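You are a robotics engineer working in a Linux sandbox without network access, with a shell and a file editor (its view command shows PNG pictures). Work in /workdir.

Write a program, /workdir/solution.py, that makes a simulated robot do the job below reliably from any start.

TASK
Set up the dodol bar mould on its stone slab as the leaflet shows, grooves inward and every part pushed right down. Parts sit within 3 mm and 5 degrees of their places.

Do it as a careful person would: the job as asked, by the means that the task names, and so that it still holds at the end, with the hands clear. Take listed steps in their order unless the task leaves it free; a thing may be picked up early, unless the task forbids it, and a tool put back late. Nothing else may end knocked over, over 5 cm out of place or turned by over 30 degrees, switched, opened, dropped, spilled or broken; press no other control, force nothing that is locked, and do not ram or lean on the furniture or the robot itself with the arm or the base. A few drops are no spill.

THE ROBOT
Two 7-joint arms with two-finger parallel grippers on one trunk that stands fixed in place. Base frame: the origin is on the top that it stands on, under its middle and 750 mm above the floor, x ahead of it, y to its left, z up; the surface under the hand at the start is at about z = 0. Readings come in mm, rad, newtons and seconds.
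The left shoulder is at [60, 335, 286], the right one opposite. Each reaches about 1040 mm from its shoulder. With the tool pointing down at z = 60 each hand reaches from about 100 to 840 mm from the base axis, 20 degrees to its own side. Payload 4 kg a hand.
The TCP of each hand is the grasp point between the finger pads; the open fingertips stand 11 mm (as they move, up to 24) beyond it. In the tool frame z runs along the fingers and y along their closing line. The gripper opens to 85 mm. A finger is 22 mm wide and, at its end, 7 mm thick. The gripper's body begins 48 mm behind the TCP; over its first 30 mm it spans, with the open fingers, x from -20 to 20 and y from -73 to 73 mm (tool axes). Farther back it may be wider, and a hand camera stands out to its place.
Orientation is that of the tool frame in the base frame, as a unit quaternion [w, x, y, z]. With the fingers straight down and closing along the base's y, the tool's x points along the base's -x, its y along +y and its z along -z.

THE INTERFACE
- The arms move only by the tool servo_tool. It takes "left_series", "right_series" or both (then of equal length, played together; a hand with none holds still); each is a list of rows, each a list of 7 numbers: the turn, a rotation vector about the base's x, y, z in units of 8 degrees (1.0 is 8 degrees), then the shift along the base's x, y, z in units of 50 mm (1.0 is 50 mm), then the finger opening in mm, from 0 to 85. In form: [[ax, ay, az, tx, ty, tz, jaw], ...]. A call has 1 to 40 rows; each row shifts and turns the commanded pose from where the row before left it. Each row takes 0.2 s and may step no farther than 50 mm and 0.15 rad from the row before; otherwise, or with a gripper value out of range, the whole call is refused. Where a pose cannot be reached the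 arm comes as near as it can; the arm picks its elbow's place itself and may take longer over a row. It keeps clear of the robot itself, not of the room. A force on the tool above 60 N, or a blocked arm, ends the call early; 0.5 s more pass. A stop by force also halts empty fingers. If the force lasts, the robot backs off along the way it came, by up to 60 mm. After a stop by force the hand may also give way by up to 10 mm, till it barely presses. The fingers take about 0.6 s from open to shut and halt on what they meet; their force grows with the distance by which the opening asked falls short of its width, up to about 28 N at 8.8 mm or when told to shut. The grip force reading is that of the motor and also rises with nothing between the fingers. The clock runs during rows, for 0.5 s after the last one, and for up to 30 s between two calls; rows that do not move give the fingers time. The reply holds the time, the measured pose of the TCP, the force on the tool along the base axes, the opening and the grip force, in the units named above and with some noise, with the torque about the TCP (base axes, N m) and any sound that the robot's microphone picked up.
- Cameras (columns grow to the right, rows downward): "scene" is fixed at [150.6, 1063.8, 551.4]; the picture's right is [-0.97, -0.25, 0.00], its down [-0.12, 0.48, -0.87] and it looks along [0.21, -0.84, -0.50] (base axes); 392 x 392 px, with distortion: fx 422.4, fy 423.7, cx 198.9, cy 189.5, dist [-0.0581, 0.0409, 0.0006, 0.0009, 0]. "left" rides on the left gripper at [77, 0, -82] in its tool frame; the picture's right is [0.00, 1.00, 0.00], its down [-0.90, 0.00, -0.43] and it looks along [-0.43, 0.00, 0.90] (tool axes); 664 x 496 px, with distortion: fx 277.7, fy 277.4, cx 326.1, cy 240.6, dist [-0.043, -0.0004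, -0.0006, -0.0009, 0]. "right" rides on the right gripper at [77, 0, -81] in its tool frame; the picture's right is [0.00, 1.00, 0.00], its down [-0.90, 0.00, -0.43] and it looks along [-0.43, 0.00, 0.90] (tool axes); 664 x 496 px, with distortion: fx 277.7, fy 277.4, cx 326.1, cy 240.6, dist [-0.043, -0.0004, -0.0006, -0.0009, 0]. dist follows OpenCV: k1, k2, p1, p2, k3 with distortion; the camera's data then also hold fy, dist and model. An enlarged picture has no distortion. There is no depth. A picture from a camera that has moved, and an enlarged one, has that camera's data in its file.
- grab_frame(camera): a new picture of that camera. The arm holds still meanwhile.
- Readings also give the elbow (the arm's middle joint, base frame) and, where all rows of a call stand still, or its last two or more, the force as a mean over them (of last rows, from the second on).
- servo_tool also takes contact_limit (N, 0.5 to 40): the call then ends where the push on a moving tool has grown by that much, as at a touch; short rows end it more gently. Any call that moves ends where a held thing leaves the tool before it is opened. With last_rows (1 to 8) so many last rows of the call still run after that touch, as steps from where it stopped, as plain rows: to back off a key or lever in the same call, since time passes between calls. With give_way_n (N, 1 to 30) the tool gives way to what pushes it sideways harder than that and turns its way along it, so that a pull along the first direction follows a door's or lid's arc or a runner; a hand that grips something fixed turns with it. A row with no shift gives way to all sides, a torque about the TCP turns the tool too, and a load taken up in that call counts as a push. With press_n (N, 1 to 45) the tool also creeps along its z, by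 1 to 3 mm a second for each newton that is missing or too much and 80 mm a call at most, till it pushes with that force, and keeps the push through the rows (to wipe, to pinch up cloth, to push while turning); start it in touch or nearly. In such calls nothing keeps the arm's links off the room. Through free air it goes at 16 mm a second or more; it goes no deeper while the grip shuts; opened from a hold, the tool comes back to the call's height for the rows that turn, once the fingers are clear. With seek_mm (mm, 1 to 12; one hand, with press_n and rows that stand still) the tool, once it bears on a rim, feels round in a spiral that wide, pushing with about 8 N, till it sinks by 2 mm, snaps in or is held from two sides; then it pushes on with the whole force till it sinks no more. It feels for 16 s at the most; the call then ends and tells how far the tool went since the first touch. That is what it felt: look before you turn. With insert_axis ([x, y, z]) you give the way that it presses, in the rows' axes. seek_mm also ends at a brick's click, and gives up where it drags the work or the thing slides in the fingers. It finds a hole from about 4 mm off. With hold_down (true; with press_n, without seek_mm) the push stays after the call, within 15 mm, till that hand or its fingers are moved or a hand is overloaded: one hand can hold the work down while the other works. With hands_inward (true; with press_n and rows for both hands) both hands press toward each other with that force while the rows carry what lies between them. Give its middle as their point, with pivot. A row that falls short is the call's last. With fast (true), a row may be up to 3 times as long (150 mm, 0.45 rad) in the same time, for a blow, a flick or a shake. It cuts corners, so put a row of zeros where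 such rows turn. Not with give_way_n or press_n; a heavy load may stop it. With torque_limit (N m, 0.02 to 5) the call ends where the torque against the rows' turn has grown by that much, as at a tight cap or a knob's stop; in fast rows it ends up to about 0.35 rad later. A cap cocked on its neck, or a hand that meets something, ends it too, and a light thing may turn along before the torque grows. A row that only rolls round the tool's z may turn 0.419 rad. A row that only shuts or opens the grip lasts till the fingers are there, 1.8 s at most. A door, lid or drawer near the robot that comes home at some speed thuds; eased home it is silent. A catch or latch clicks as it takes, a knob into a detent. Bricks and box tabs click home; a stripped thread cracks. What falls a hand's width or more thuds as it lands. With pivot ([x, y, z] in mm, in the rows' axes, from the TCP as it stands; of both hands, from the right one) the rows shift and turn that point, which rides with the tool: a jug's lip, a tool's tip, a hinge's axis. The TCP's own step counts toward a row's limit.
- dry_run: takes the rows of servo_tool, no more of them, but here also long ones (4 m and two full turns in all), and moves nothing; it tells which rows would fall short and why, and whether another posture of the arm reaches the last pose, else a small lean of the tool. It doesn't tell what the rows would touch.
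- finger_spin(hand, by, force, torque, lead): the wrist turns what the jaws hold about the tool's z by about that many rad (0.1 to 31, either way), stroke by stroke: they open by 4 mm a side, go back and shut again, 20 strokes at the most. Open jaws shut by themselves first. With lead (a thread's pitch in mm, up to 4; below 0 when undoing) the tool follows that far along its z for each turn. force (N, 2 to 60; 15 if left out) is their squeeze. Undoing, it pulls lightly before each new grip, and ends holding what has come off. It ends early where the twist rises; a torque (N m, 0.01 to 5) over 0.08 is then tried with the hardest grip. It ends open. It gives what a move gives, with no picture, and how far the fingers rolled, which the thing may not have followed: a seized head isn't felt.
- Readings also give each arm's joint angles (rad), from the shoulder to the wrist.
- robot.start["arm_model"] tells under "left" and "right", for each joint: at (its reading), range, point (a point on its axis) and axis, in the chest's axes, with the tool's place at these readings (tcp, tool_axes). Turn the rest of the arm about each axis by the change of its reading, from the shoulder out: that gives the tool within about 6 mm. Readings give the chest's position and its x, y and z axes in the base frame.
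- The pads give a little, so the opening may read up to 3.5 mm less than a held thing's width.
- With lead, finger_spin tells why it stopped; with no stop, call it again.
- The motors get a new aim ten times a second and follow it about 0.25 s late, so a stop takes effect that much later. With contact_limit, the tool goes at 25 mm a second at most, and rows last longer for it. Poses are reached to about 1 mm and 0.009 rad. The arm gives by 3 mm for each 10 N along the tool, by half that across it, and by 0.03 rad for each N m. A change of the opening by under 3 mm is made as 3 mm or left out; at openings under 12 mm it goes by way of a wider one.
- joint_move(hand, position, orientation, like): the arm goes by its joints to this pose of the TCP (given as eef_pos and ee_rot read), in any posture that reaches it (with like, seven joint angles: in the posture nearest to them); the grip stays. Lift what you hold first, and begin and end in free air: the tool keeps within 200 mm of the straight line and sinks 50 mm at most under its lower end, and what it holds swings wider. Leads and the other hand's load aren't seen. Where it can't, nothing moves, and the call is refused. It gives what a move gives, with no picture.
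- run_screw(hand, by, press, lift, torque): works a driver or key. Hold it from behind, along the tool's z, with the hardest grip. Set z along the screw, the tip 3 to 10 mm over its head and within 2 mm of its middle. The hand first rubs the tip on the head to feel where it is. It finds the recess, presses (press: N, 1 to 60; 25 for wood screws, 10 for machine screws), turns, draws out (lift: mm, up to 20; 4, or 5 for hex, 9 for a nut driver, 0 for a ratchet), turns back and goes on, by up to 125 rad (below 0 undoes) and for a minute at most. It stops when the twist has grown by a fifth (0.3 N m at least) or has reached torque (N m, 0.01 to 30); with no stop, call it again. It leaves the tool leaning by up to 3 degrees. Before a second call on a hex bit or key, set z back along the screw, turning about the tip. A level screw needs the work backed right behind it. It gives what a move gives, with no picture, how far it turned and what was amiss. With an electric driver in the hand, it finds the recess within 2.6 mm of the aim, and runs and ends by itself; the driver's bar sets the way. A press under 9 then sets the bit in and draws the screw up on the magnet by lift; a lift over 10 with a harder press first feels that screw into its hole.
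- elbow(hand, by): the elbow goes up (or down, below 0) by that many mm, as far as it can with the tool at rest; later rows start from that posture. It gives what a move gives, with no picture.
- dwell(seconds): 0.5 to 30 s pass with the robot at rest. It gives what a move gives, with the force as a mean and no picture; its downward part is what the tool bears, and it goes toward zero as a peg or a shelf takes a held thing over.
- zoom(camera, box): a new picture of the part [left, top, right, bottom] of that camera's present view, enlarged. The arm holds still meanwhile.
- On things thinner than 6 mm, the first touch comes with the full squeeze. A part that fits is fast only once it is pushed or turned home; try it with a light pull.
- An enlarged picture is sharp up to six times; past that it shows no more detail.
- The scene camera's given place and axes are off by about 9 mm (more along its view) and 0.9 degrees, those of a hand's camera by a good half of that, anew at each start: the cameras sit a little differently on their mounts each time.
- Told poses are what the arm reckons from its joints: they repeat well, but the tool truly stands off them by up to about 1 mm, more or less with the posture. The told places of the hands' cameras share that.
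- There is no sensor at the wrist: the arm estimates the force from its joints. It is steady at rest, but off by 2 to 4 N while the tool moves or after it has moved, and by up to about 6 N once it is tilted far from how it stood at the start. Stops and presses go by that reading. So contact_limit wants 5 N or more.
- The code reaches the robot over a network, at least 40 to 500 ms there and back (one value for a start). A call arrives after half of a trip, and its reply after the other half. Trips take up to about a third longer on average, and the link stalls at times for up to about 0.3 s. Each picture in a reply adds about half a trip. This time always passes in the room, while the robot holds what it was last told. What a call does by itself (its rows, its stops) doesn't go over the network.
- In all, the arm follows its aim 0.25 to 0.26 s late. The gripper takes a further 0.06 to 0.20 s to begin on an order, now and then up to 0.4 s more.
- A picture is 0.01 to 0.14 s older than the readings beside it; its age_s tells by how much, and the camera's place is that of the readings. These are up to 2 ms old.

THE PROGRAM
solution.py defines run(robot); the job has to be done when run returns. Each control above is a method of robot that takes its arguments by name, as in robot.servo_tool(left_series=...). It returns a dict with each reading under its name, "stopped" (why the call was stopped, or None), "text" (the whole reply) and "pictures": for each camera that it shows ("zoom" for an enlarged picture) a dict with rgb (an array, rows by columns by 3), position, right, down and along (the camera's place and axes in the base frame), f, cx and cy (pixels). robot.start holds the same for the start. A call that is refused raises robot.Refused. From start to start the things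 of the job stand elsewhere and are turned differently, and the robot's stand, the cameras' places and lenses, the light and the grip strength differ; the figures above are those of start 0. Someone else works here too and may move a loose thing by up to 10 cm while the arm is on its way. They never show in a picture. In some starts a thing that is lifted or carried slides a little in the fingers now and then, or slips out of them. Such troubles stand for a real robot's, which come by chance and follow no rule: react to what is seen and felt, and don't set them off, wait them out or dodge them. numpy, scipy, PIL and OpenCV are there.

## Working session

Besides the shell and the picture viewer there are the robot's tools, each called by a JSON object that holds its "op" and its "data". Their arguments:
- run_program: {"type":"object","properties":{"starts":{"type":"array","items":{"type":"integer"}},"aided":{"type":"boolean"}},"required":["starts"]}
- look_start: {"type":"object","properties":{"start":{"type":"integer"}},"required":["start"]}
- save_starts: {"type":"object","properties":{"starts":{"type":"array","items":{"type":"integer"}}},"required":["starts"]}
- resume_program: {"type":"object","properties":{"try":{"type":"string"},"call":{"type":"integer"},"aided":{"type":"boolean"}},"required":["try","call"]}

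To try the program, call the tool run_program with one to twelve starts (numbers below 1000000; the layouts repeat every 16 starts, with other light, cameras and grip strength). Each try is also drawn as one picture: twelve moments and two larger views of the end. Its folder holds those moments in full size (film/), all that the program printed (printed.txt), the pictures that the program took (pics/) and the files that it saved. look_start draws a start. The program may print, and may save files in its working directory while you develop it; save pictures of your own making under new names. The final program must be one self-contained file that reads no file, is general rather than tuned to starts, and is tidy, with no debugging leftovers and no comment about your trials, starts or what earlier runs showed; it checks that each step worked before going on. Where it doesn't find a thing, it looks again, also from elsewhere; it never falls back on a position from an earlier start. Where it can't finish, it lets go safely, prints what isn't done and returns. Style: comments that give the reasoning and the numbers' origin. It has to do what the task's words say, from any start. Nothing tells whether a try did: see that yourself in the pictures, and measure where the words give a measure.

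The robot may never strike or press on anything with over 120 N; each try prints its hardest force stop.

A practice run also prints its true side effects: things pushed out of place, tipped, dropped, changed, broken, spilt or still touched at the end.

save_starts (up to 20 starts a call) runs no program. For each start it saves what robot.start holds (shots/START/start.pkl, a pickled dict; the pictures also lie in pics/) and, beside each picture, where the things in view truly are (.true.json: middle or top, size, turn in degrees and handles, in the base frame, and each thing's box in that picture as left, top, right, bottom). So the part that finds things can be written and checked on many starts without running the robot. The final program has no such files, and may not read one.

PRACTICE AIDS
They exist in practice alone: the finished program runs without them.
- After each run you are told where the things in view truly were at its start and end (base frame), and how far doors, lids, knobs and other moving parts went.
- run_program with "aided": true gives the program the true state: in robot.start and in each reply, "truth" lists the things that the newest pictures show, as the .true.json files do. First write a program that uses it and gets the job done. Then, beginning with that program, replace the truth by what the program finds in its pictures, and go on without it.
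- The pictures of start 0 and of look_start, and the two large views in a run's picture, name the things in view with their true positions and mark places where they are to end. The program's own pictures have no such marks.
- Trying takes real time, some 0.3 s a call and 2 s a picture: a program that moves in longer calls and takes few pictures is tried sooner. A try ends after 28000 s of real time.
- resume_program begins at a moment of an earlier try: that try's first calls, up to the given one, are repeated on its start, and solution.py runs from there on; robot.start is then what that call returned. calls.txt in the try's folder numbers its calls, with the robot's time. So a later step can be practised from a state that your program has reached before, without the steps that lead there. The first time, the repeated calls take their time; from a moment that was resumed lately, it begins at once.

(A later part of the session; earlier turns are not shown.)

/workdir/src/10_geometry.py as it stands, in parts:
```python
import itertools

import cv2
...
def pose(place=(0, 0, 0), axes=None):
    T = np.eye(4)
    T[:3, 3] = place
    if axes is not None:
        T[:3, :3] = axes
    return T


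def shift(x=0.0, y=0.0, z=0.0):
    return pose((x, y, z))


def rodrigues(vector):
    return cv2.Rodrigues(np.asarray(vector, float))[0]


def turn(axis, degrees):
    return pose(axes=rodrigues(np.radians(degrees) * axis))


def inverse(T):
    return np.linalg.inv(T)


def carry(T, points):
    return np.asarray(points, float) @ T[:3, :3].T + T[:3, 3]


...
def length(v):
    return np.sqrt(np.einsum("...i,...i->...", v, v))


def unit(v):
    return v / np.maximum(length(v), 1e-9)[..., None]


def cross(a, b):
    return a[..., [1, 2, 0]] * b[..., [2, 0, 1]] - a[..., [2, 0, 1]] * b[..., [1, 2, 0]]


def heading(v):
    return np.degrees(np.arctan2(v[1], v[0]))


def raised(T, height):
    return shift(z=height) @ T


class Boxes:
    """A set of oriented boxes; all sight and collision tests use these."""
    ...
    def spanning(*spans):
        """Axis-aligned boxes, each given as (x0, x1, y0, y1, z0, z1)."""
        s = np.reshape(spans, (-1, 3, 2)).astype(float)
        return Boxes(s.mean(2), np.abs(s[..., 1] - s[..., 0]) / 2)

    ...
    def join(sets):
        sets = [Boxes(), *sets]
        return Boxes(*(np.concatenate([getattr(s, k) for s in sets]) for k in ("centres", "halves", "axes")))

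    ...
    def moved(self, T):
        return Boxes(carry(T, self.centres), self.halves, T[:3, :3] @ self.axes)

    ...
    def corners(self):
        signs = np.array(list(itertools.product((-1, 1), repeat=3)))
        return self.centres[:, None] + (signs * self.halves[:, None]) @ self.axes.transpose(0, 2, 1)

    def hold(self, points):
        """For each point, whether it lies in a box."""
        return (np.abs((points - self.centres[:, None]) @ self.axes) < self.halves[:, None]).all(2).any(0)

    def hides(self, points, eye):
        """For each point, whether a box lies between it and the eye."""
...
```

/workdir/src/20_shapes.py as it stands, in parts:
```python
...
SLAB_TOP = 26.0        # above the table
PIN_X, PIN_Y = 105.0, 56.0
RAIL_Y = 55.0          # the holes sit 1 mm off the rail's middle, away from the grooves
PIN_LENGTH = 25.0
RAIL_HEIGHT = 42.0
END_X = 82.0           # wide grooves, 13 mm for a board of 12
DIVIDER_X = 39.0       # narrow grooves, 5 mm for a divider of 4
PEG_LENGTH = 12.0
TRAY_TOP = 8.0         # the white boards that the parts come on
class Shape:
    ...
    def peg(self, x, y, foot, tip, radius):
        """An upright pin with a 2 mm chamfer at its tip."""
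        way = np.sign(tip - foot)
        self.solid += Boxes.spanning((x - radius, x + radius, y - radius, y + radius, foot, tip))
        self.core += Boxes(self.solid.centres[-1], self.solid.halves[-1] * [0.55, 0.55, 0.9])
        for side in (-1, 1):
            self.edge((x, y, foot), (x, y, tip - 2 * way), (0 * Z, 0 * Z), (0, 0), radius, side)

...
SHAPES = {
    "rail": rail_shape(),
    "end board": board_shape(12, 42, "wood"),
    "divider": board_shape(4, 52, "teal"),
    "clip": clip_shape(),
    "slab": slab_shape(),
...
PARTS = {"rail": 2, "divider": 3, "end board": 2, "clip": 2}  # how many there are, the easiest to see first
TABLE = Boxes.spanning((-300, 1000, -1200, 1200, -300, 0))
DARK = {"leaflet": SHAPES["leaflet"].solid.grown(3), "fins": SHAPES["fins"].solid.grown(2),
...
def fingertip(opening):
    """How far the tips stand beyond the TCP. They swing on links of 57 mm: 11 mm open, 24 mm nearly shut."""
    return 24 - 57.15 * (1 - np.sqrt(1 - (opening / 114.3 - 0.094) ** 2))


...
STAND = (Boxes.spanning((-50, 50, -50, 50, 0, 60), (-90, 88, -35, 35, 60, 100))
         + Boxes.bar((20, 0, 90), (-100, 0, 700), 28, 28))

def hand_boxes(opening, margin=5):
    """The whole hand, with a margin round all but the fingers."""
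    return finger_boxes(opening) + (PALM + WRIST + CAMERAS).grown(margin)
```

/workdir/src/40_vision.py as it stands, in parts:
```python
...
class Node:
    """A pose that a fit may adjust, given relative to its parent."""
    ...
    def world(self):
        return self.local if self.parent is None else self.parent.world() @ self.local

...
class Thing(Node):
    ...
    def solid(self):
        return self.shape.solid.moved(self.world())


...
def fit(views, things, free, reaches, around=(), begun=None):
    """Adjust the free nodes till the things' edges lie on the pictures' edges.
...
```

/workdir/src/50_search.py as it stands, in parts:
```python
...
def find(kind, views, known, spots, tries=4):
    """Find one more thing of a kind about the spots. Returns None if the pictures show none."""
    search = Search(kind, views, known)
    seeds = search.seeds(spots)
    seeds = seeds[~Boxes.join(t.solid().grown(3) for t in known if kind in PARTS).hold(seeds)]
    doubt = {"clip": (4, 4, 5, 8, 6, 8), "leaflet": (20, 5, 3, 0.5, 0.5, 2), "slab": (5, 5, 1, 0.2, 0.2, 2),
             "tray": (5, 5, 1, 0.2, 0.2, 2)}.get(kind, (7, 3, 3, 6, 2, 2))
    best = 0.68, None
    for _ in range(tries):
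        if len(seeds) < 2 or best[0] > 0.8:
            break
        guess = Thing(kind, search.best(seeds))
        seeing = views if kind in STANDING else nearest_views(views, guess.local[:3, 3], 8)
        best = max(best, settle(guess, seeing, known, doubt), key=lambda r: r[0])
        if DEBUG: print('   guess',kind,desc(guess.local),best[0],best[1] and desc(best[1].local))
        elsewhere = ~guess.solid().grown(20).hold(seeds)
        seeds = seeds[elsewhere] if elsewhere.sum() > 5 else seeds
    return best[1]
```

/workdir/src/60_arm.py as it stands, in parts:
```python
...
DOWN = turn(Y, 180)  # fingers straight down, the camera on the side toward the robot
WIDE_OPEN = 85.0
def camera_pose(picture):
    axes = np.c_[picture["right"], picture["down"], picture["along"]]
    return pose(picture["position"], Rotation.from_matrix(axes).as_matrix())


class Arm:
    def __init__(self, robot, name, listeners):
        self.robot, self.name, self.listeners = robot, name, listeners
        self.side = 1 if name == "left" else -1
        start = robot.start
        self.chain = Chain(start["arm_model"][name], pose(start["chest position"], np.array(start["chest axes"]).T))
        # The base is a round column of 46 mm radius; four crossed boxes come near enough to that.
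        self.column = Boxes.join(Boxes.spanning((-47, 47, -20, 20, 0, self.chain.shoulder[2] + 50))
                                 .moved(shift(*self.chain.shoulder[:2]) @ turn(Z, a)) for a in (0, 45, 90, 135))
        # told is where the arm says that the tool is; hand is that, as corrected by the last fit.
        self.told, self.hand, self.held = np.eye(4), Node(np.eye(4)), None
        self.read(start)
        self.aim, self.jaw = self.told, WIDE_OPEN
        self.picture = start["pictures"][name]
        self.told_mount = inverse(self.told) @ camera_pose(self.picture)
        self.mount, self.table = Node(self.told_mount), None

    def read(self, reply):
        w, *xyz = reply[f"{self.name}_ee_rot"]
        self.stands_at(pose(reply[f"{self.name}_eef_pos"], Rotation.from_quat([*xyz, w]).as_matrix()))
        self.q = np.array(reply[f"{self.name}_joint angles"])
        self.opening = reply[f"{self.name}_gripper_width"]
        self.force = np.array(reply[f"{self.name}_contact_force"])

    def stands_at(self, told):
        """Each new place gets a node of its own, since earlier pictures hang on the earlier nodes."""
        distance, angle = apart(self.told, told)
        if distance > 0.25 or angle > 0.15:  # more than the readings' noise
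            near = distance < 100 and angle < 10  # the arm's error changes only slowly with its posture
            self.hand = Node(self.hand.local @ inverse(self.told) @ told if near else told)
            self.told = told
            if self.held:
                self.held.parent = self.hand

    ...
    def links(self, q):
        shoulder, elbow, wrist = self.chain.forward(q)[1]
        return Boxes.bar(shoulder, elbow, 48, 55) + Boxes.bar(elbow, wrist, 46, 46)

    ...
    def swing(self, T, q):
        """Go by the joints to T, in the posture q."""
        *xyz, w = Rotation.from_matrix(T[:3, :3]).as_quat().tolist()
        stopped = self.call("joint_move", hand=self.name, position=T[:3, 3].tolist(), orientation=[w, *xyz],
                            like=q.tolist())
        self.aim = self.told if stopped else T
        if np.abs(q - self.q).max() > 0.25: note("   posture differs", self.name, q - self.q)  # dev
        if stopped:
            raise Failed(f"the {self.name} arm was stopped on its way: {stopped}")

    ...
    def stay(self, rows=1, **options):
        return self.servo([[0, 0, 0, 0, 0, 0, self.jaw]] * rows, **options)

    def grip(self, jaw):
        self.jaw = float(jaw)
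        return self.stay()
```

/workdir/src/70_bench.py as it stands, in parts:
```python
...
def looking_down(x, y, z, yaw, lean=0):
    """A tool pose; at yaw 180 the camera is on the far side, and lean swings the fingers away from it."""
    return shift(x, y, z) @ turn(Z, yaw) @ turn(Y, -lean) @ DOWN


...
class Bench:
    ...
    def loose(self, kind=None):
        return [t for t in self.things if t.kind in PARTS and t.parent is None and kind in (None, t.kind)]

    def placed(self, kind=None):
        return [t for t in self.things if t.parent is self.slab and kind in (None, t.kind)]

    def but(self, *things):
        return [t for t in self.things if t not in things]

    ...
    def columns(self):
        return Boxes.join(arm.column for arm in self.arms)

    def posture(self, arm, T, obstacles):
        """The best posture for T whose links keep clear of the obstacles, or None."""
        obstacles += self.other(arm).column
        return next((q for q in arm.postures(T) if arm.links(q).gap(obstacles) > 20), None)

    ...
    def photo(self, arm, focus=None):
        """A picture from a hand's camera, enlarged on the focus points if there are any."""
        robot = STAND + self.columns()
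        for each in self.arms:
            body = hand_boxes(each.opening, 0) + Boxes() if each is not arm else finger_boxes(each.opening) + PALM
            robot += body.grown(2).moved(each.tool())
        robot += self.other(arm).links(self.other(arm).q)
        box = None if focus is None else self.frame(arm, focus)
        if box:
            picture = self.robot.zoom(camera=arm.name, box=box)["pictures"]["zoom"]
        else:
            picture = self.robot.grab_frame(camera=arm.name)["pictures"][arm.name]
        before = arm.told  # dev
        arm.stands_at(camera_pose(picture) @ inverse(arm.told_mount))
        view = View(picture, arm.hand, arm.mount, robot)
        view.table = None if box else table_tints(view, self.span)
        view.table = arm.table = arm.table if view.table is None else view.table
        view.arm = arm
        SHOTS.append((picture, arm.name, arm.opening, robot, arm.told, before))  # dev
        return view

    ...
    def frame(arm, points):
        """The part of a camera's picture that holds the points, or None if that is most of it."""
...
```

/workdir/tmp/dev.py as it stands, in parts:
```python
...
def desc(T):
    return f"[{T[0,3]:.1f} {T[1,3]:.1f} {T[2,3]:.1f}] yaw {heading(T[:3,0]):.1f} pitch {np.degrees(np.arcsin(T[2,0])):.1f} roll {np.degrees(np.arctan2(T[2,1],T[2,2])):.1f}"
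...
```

```bash
cd /workdir && python - <<'E'
import re
p='src/60_arm.py'; s=open(p).read()
s=s.replace('''        self.column = Boxes.join(Boxes.spanning((-47, 47, -20, 20, 0, self.chain.shoulder[2] + 50))
                                 .moved(shift(*self.chain.shoulder[:2]) @ turn(Z, a)) for a in (0, 45, 90, 135))
        # told is where the arm says that the tool is; hand is that, as corrected by the last fit.
        self.told, self.hand, self.held = np.eye(4), Node(np.eye(4)), None
        self.read(start)
        self.aim, self.jaw = self.told, WIDE_OPEN
        self.picture = start["pictures"][name]
        self.told_mount = inverse(self.told) @ camera_pose(self.picture)
        self.mount, self.table = Node(self.told_mount), None

    def read(self, reply):
        w, *xyz = reply[f"{self.name}_ee_rot"]
        self.stands_at(pose(reply[f"{self.name}_eef_pos"], Rotation.from_quat([*xyz, w]).as_matrix()))
''','''        self.column = Boxes.join(Boxes.spanning((-47, 47, -20, 20, 0, self.chain.shoulder[2] + 50))
                                 .moved(shift(*self.chain.shoulder[:2]) @ turn(Z, a)) for a in (0, 45, 90, 135))
        # Withdrawn, the upper arm stands upright on that column.
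        self.mast = self.column + Boxes(self.chain.shoulder + 220 * Z, (50, 55, 220))
        # told is where the arm says that the tool is; hand is that, as corrected by the last fit.
        self.told, self.hand, self.bias = np.eye(4), Node(np.eye(4)), np.zeros(3)
        self.held, self.width = None, 0
        self.read(start)
        self.aim, self.jaw = self.told, WIDE_OPEN
        self.picture = start["pictures"][name]
        self.told_mount = inverse(self.told) @ camera_pose(self.picture)
        self.told_mount[1, 3] = 0  # the camera is told to sit midway between the fingers
        self.mount, self.table = Node(self.told_mount), None

    def read(self, reply):
        w, *xyz = reply[f"{self.name}_ee_rot"]
        self.reading = np.array(reply[f"{self.name}_eef_pos"])
        self.stands_at(pose(self.reading + self.bias, Rotation.from_quat([*xyz, w]).as_matrix()))
''')
s=s.replace('''    def stands_at(self, told):''','''    def read_picture(self, picture):
        """The camera's told place is finer than the readings, which are off by a steady bias of up to 1 mm."""
        told = camera_pose(picture) @ inverse(self.told_mount)
        change = told[:3, 3] - self.reading - self.bias
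        self.bias, self.aim = self.bias + change, shift(*change) @ self.aim
        self.stands_at(told)

    def stands_at(self, told):''')
s=s.replace('''position=T[:3, 3].tolist(), orientation=[w, *xyz],
                            like=q.tolist())''','''position=(T[:3, 3] - self.bias).tolist(),
                            orientation=[w, *xyz], like=q.tolist())''')
s=s.replace('''    def grip(self, jaw):
        self.jaw = float(jaw)
        return self.stay()
''','''    def grip(self, jaw):
        self.jaw = float(jaw)
        return self.stay()

    def grips(self):
        """Whether the shut fingers rest on something as wide as what they should hold."""
        return abs(self.opening - self.width) < min(4, 0.7 * self.width)
''')
open(p,'w').write(s)
p='src/70_bench.py'; s=open(p).read()
s=s.replace("arm.stands_at(camera_pose(picture) @ inverse(arm.told_mount))","arm.read_picture(picture)")
open(p,'w').write(s)
p='src/50_search.py'; s=open(p).read()
s=s.replace("best[1] and desc(best[1].local))","best[1] and desc(best[1].local))  # dev")
open(p,'w').write(s)
p='src/20_shapes.py'; s=open(p).read()
s=s.replace('''TABLE = Boxes''','''# The places of the parts in the slab's frame, in the leaflet's order of work.
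SLOTS = {
    "rail": [turn(Z, a) @ shift(0, -RAIL_Y, RAIL_HEIGHT / 2) for a in (0, 180)],
    "end board": [shift(x, 0, 21) @ turn(Z, 90) for x in (-END_X, END_X)],
    "divider": [shift(x, 0, 26) @ turn(Z, 90) for x in (-DIVIDER_X, 0, DIVIDER_X)],
    "clip": [shift(x, 0, RAIL_HEIGHT + 5) @ turn(Z, 90) for x in (-PIN_X, PIN_X)],
}
# How far above its place a part meets the pins, grooves or holes that take it.
ENTRY = {"rail": PIN_LENGTH, "end board": RAIL_HEIGHT, "divider": RAIL_HEIGHT, "clip": PEG_LENGTH}
# The half turns that leave a part as it was.
SYMMETRIES = {kind: [np.eye(4)] + [turn(axis, 180) for axis in axes] for kind, axes in
              {"rail": [Y], "end board": [X, Y, Z], "divider": [X, Y, Z], "clip": [Z]}.items()}
TABLE = Boxes''')
s=s.replace('''def hand_boxes(opening, margin=5):''','''@functools.lru_cache(64)
def hand_boxes(opening, margin=5):''')
open(p,'w').write(s)
p='src/10_geometry.py'; s=open(p).read()
s=s.replace("import itertools\n","import collections\nimport functools\nimport itertools\n")
open(p,'w').write(s)
E
cat > src/80_plan.py <<'E'
# ---------------------------------------------------------------------------
# Planning: how to hold a part, how to pass it on, and where to watch it from.
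# ---------------------------------------------------------------------------
# tool: the tool's pose in the part's frame. placing: whether the part can go into the mould held like this.
Grasp = collections.namedtuple("Grasp", "tool width cost placing")
Pick = collections.namedtuple("Pick", "cost arm part grasp opening")
Setting = collections.namedtuple("Setting", "cost slot symmetry opening")
Handover = collections.namedtuple("Handover", "giver_pose grasp")


def grasp_family(frame, width, offsets, tips, placing):
    """Grasps that come down the frame's z and close along its y, with the fingertips at one of the heights."""
    for x, (depth, tip), pitch, yaw in itertools.product(offsets, enumerate(tips), (0, 15, -15, 30, -30, 45, -45), (0, 180)):
        lowest = tip + 11 * abs(np.sin(np.radians(pitch)))  # the corner of a finger that is 22 mm wide
        tool = frame @ shift(x, 0, lowest) @ turn(Y, pitch) @ turn(Z, yaw) @ DOWN @ shift(z=-fingertip(width))
        # Off its middle a part's weight twists it in the fingers, and a leaning hand pushes it askew.
        yield Grasp(tool, width, abs(x) / 20 + abs(pitch) / 10 + 1.5 * depth, placing)


def flat_grasps(width, offsets, tips):
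    """Grasps across the height of a part that lies on either side."""
    return [g for a in (90, -90) for g in grasp_family(turn(X, a), width, offsets, tips, False)]


GRASPS = {
    "rail": [*grasp_family(np.eye(4), 20, range(-100, 101, 20), (-6, 4), True),
             *flat_grasps(42, range(-100, 101, 20), (-7, -1))],
    "end board": [*grasp_family(np.eye(4), 12, range(-36, 37, 12), (-4, 6), True),
                  *flat_grasps(42, range(-36, 37, 12), (-4.5, -1))],
    "divider": [*grasp_family(np.eye(4), 4, range(-36, 37, 12), (0, 10), True),
                *flat_grasps(52, range(-36, 37, 12), (-1.3, 1))],
    # A clip goes in by its grip. Fallen over, it is lifted by the strip, between the grip and a peg.
    "clip": [*grasp_family(np.eye(4), 12, (0, 8, -8), (1,), True),
             *(g for a in (90, -90) for g in grasp_family(shift(z=-3) @ turn(X, a), 4, (37, -37), (-5.5, 0), False)),
             *grasp_family(turn(X, 180), 15.6, (37, -37), (-6,), False)],
}


def openings(width):
    """A roomy and a tight opening for a width. Under 12 mm the fingers would swing wider on their way."""
    return width + 16, max(width + 6, 13)


def levelled(T):
    """A part's pose without a slight roll, which the pictures tell poorly and the fingers undo anyway."""
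    roll = np.degrees(np.arctan2(T[2, 1], T[2, 2]))
    roll -= 90 * round(roll / 90)
    return T @ turn(X, -roll) if abs(roll) < 12 and abs(T[2, 0]) < 0.7 else T


def steep(T):
    """Whether a tool points down, give or take 50 degrees."""
    return T[2, 2] < -0.64


def cheapest(candidates, judge):
    """The best plan. Candidates are tuples that begin with a cost, to which judge can only add."""
    best = None
    for candidate in sorted(candidates, key=lambda c: c[0]):
        if best and candidate[0] >= best.cost:
            break
        plan = judge(*candidate)
        if plan and not (best and best.cost <= plan.cost):
            best = plan
    return best


class Planner(Bench):
    STAND_OFF = 100.0  # from here a hand's camera sees all of the part that it is about to take
    HOVER = 35.0       # a carried part arrives this far above its entry

    def free_slots(self, kind):
        return [slot for slot in SLOTS[kind] if not any(part.slot is slot for part in self.placed(kind))]

    def seat(self, slot):
        """A slot's pose as the rails truly stand, for they have half a millimetre of play on their pins."""
        rails = sorted(self.placed("rail"), key=lambda rail: rail.slot[1, 3])
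        if len(rails) == 2:
            a, b = (carry(rail.local @ inverse(rail.slot), [slot[0, 3], rail.slot[1, 3], RAIL_HEIGHT]) for rail in rails)
            slot = shift(*(a + b)[:2] / 2, slot[2, 3]) @ turn(Z, heading(b - a))
        return self.slab.local @ slot

    def reaches(self, arm, poses, obstacles):
        """Whether the arm can take its hand through the poses without turning the wrist round on the way."""
        postures = [self.posture(arm, T, obstacles) for T in poses]
        return all(q is not None for q in postures) and np.ptp(postures, axis=0).max() < 1

    def room(self, T, opening, obstacles, back):
        """The least clearance of the hand at T and on its way there from so far back."""
        return min(hand_boxes(opening).moved(T @ shift(z=-b)).gap(obstacles, 10) for b in np.linspace(0, back, 4))

    def setting(self, arm, part, in_hand):
        """The best way for an arm to put in a part that it holds like this, or None."""
        kind, other = part.kind, self.other(arm)
        obstacles = self.obstacles(part) + other.mast
        in_the_way = Boxes.join(t.solid() for t in self.loose() if t is not part)
        width = 2 * np.abs(in_hand[1, :3]) @ (SHAPES[kind].half if kind != "clip" else [0, 6, 17])

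        def judge(cost, slot, symmetry, T):
            hover = raised(T, ENTRY[kind] + self.HOVER)
            if (part.shape.solid.moved(self.seat(slot)).gap(in_the_way) < 1
                    or not self.reaches(arm, [T, hover, T @ shift(z=-70)], obstacles)):
                return None
            for extra, opening in enumerate(openings(round(width))):
                if min(self.room(T, opening, obstacles, 70), self.room(hover, opening, obstacles, 0)) > 2.5:
                    return Setting(cost + extra, slot, symmetry, opening)
            return None

        candidates = []
        for slot, symmetry in itertools.product(self.free_slots(kind), SYMMETRIES[kind]):
            T = self.seat(slot) @ inverse(in_hand @ symmetry)
            if steep(T) and abs(T[2, 1]) < 0.2:
                # The far slot first, so that the hand need not reach over what it has built.
                candidates.append((-0.005 * length(T[:3, 3] - arm.chain.shoulder) + 0.3 * T[0, 0], slot, symmetry, T))
        return cheapest(candidates, judge)

    def picking(self, parts, usable):
        """The best way to take one of the parts with a grasp that is usable(arm, part, grasp), or None."""
        around = {(arm, part): self.obstacles(part) + self.other(arm).mast for arm in self.arms for part in parts}

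        def judge(cost, arm, part, grasp, T):
            obstacles = around[arm, part]
            if not self.reaches(arm, [T, T @ shift(z=-self.STAND_OFF), raised(T, 110)], obstacles):
                return None
            obstacles += arm.column
            if hand_boxes(grasp.width).moved(T).gap(obstacles) < 0.3:
                return None
            gap, opening = max((min(self.room(T, opening, obstacles + part.shape.solid.moved(levelled(part.world())),
                                              self.STAND_OFF), 5), opening) for opening in openings(grasp.width))
            if gap < 0.5 or self.room(raised(T, 60), grasp.width, obstacles, 0) < 1 or not usable(arm, part, grasp):
                return None
            return Pick(cost + 1.2 * (5 - gap), arm, part, grasp, opening)

        candidates = []
        for part in parts:
            P = levelled(part.world())
            on_slab = self.slab.solid().gap(part.solid()) < 45 and P[2, 3] > SLAB_TOP  # it is in the others' way
            for arm, symmetry, grasp in itertools.product(self.arms, SYMMETRIES[part.kind], GRASPS[part.kind]):
                T = P @ symmetry @ grasp.tool
                if steep(T):
                    across = max(0, arm.side * (self.slab.local[1, 3] - P[1, 3]))
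                    cost = grasp.cost + 3 * (1 + T[2, 2]) + min(across / 50, 2) + 0.2 * T[0, 0] - 10 * on_slab
                    candidates.append((cost, arm, part, grasp._replace(tool=symmetry @ grasp.tool), T))
        return cheapest(candidates, judge)

    def plan_fetch(self, kind):
        """The pick for the next part: one that leads straight to the mould if there is any, else by a handover."""
        parts = self.loose(kind)
        return (self.picking(parts, lambda arm, part, grasp: grasp.placing and self.setting(arm, part, inverse(grasp.tool)))
                or self.picking(parts, lambda arm, part, grasp: self.handover(arm, part, grasp.tool, grasp.width)))

    def handover(self, giver, part, held_by, width):
        """Where the giver, whose tool has the pose held_by on the part, offers it and how the other hand takes it."""
        taker = self.other(giver)
        giving = Boxes.join(hand_boxes(opening).moved(held_by @ shift(z=-back))
                            for opening, back in ((round(width), 0), (round(width) + 16, 0), (round(width) + 16, 35)))
        grasps = [g._replace(tool=s @ g.tool) for s in SYMMETRIES[part.kind] for g in GRASPS[part.kind] if g.placing]
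        for grasp in sorted(grasps, key=lambda g: g.cost):
            if (grasp.tool[:3, 2] @ held_by[:3, 2] < 0.3
                    and self.room(grasp.tool, grasp.width + 20, giving, 80) > 6
                    and self.room(grasp.tool, grasp.width + 20, part.shape.solid, 0) > 1
                    and self.setting(taker, part, inverse(grasp.tool))):
                T = self.meeting(giver, part, held_by, grasp.tool)
                if T is not None:
                    return Handover(T, grasp)
        return None

    def meeting(self, giver, part, held_by, taken_by):
        """The giver's pose for a handover: the hands lean toward each other, each from its own side."""
        taker, obstacles = self.other(giver), self.obstacles(part)
        across = unit(held_by[:3, 2] - taken_by[:3, 2]) * -giver.side
        down = held_by[:3, 2] + taken_by[:3, 2] + 0.01 * held_by[:3, 0]
        up = -unit(down - (down @ across) * across)
        upright = pose(axes=np.array([cross(across, up), across, up]))
        middle = carry(upright, (held_by[:3, 3] + taken_by[:3, 3]) / 2)
        for yaw, x, y, z in itertools.product((0, 25, -25, 50, -50), (350, 420), (0, 100, -100), (190, 280)):
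            P = shift(x, y, z) @ turn(Z, yaw) @ shift(*-middle) @ upright
            A, B = P @ held_by, P @ taken_by
            if all(self.reaches(arm, [T, T @ shift(z=-90)], obstacles) and self.room(T, WIDE_OPEN, obstacles, 90) >= 10
                   for arm, T in ((giver, A), (taker, B))) and part.shape.solid.moved(P).gap(obstacles) > 30:
                if giver.links(self.posture(giver, A, obstacles)).gap(taker.links(self.posture(taker, B, obstacles))) > 40:
                    return A
        return None

    def posts(self, watcher, P, half, busy):
        """Tool poses from which the watcher sees a part of this half size at P, most nearly from its side first."""
        obstacles = self.obstacles() + busy
        focus, ends = P[:3, 3], carry(P, Boxes(np.zeros(3), half).corners()[0])
        candidates = []
        for azimuth, elevation, distance in itertools.product(range(0, 360, 15), (35, 50), (250, 310)):
            out = (turn(Z, azimuth) @ turn(Y, -elevation))[:3, 0]
            cost = 3 * (out @ P[:3, 0]) ** 2 - 0.7 * watcher.side * out[1] + elevation / 30 + distance / 120
            candidates.append((cost, azimuth, elevation, focus + distance * out))
        for _, azimuth, elevation, eye in sorted(candidates, key=lambda c: c[0]):
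            # The camera looks 25 degrees off the fingers; 8 more lift the part clear of them in the picture.
            T = looking_down(0, 0, 0, azimuth - 180, 90 - elevation - 25 + 8)
            T[:3, 3] = eye - carry(T, watcher.mount.local[:3, 3])
            if (busy.hides(ends, eye).sum() <= 2 and self.posture(watcher, T, obstacles) is not None
                    and hand_boxes(WIDE_OPEN).moved(T).gap(obstacles + self.columns()) > 22):
                yield T

    def free_places(self, part):
        """Poses for a part on the bare table, lying on the face that is lowest now, the nearest first."""
        P = part.world()
        k = np.abs(P[2, :3]).argmax()
        tilt = cross(P[:3, k] * np.sign(P[2, k]), Z)
        P = pose(P[:3, 3], rodrigues(unit(tilt) * np.arcsin(length(tilt))) @ P[:3, :3])
        others = STAND + self.walls + self.columns() + Boxes.join(t.solid() for t in self.but(part) if t.kind != "tray")
        trays = Boxes.join(t.solid() for t in self.things if t.kind == "tray")
        places = itertools.product(range(160, 500, 30), np.arange(*self.span, 30), (0, 90))
        for x, y, yaw in sorted(places, key=lambda p: length(p[:2] - P[:2, 3]) + p[2]):
            T = shift(x, y) @ turn(Z, yaw) @ pose(axes=P[:3, :3])
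            T = raised(T, -part.shape.solid.moved(T).corners()[..., 2].min())
            feet = part.shape.solid.moved(T).corners().reshape(-1, 3) * [1, 1, 0] + TRAY_TOP / 2 * Z
            if trays.hold(feet).all():
                T = raised(T, TRAY_TOP)
            if part.shape.solid.moved(T).gap(others) > 25 and part.shape.solid.moved(T).gap(trays) > -2:
                yield T


E
```

```text
(no output)
```

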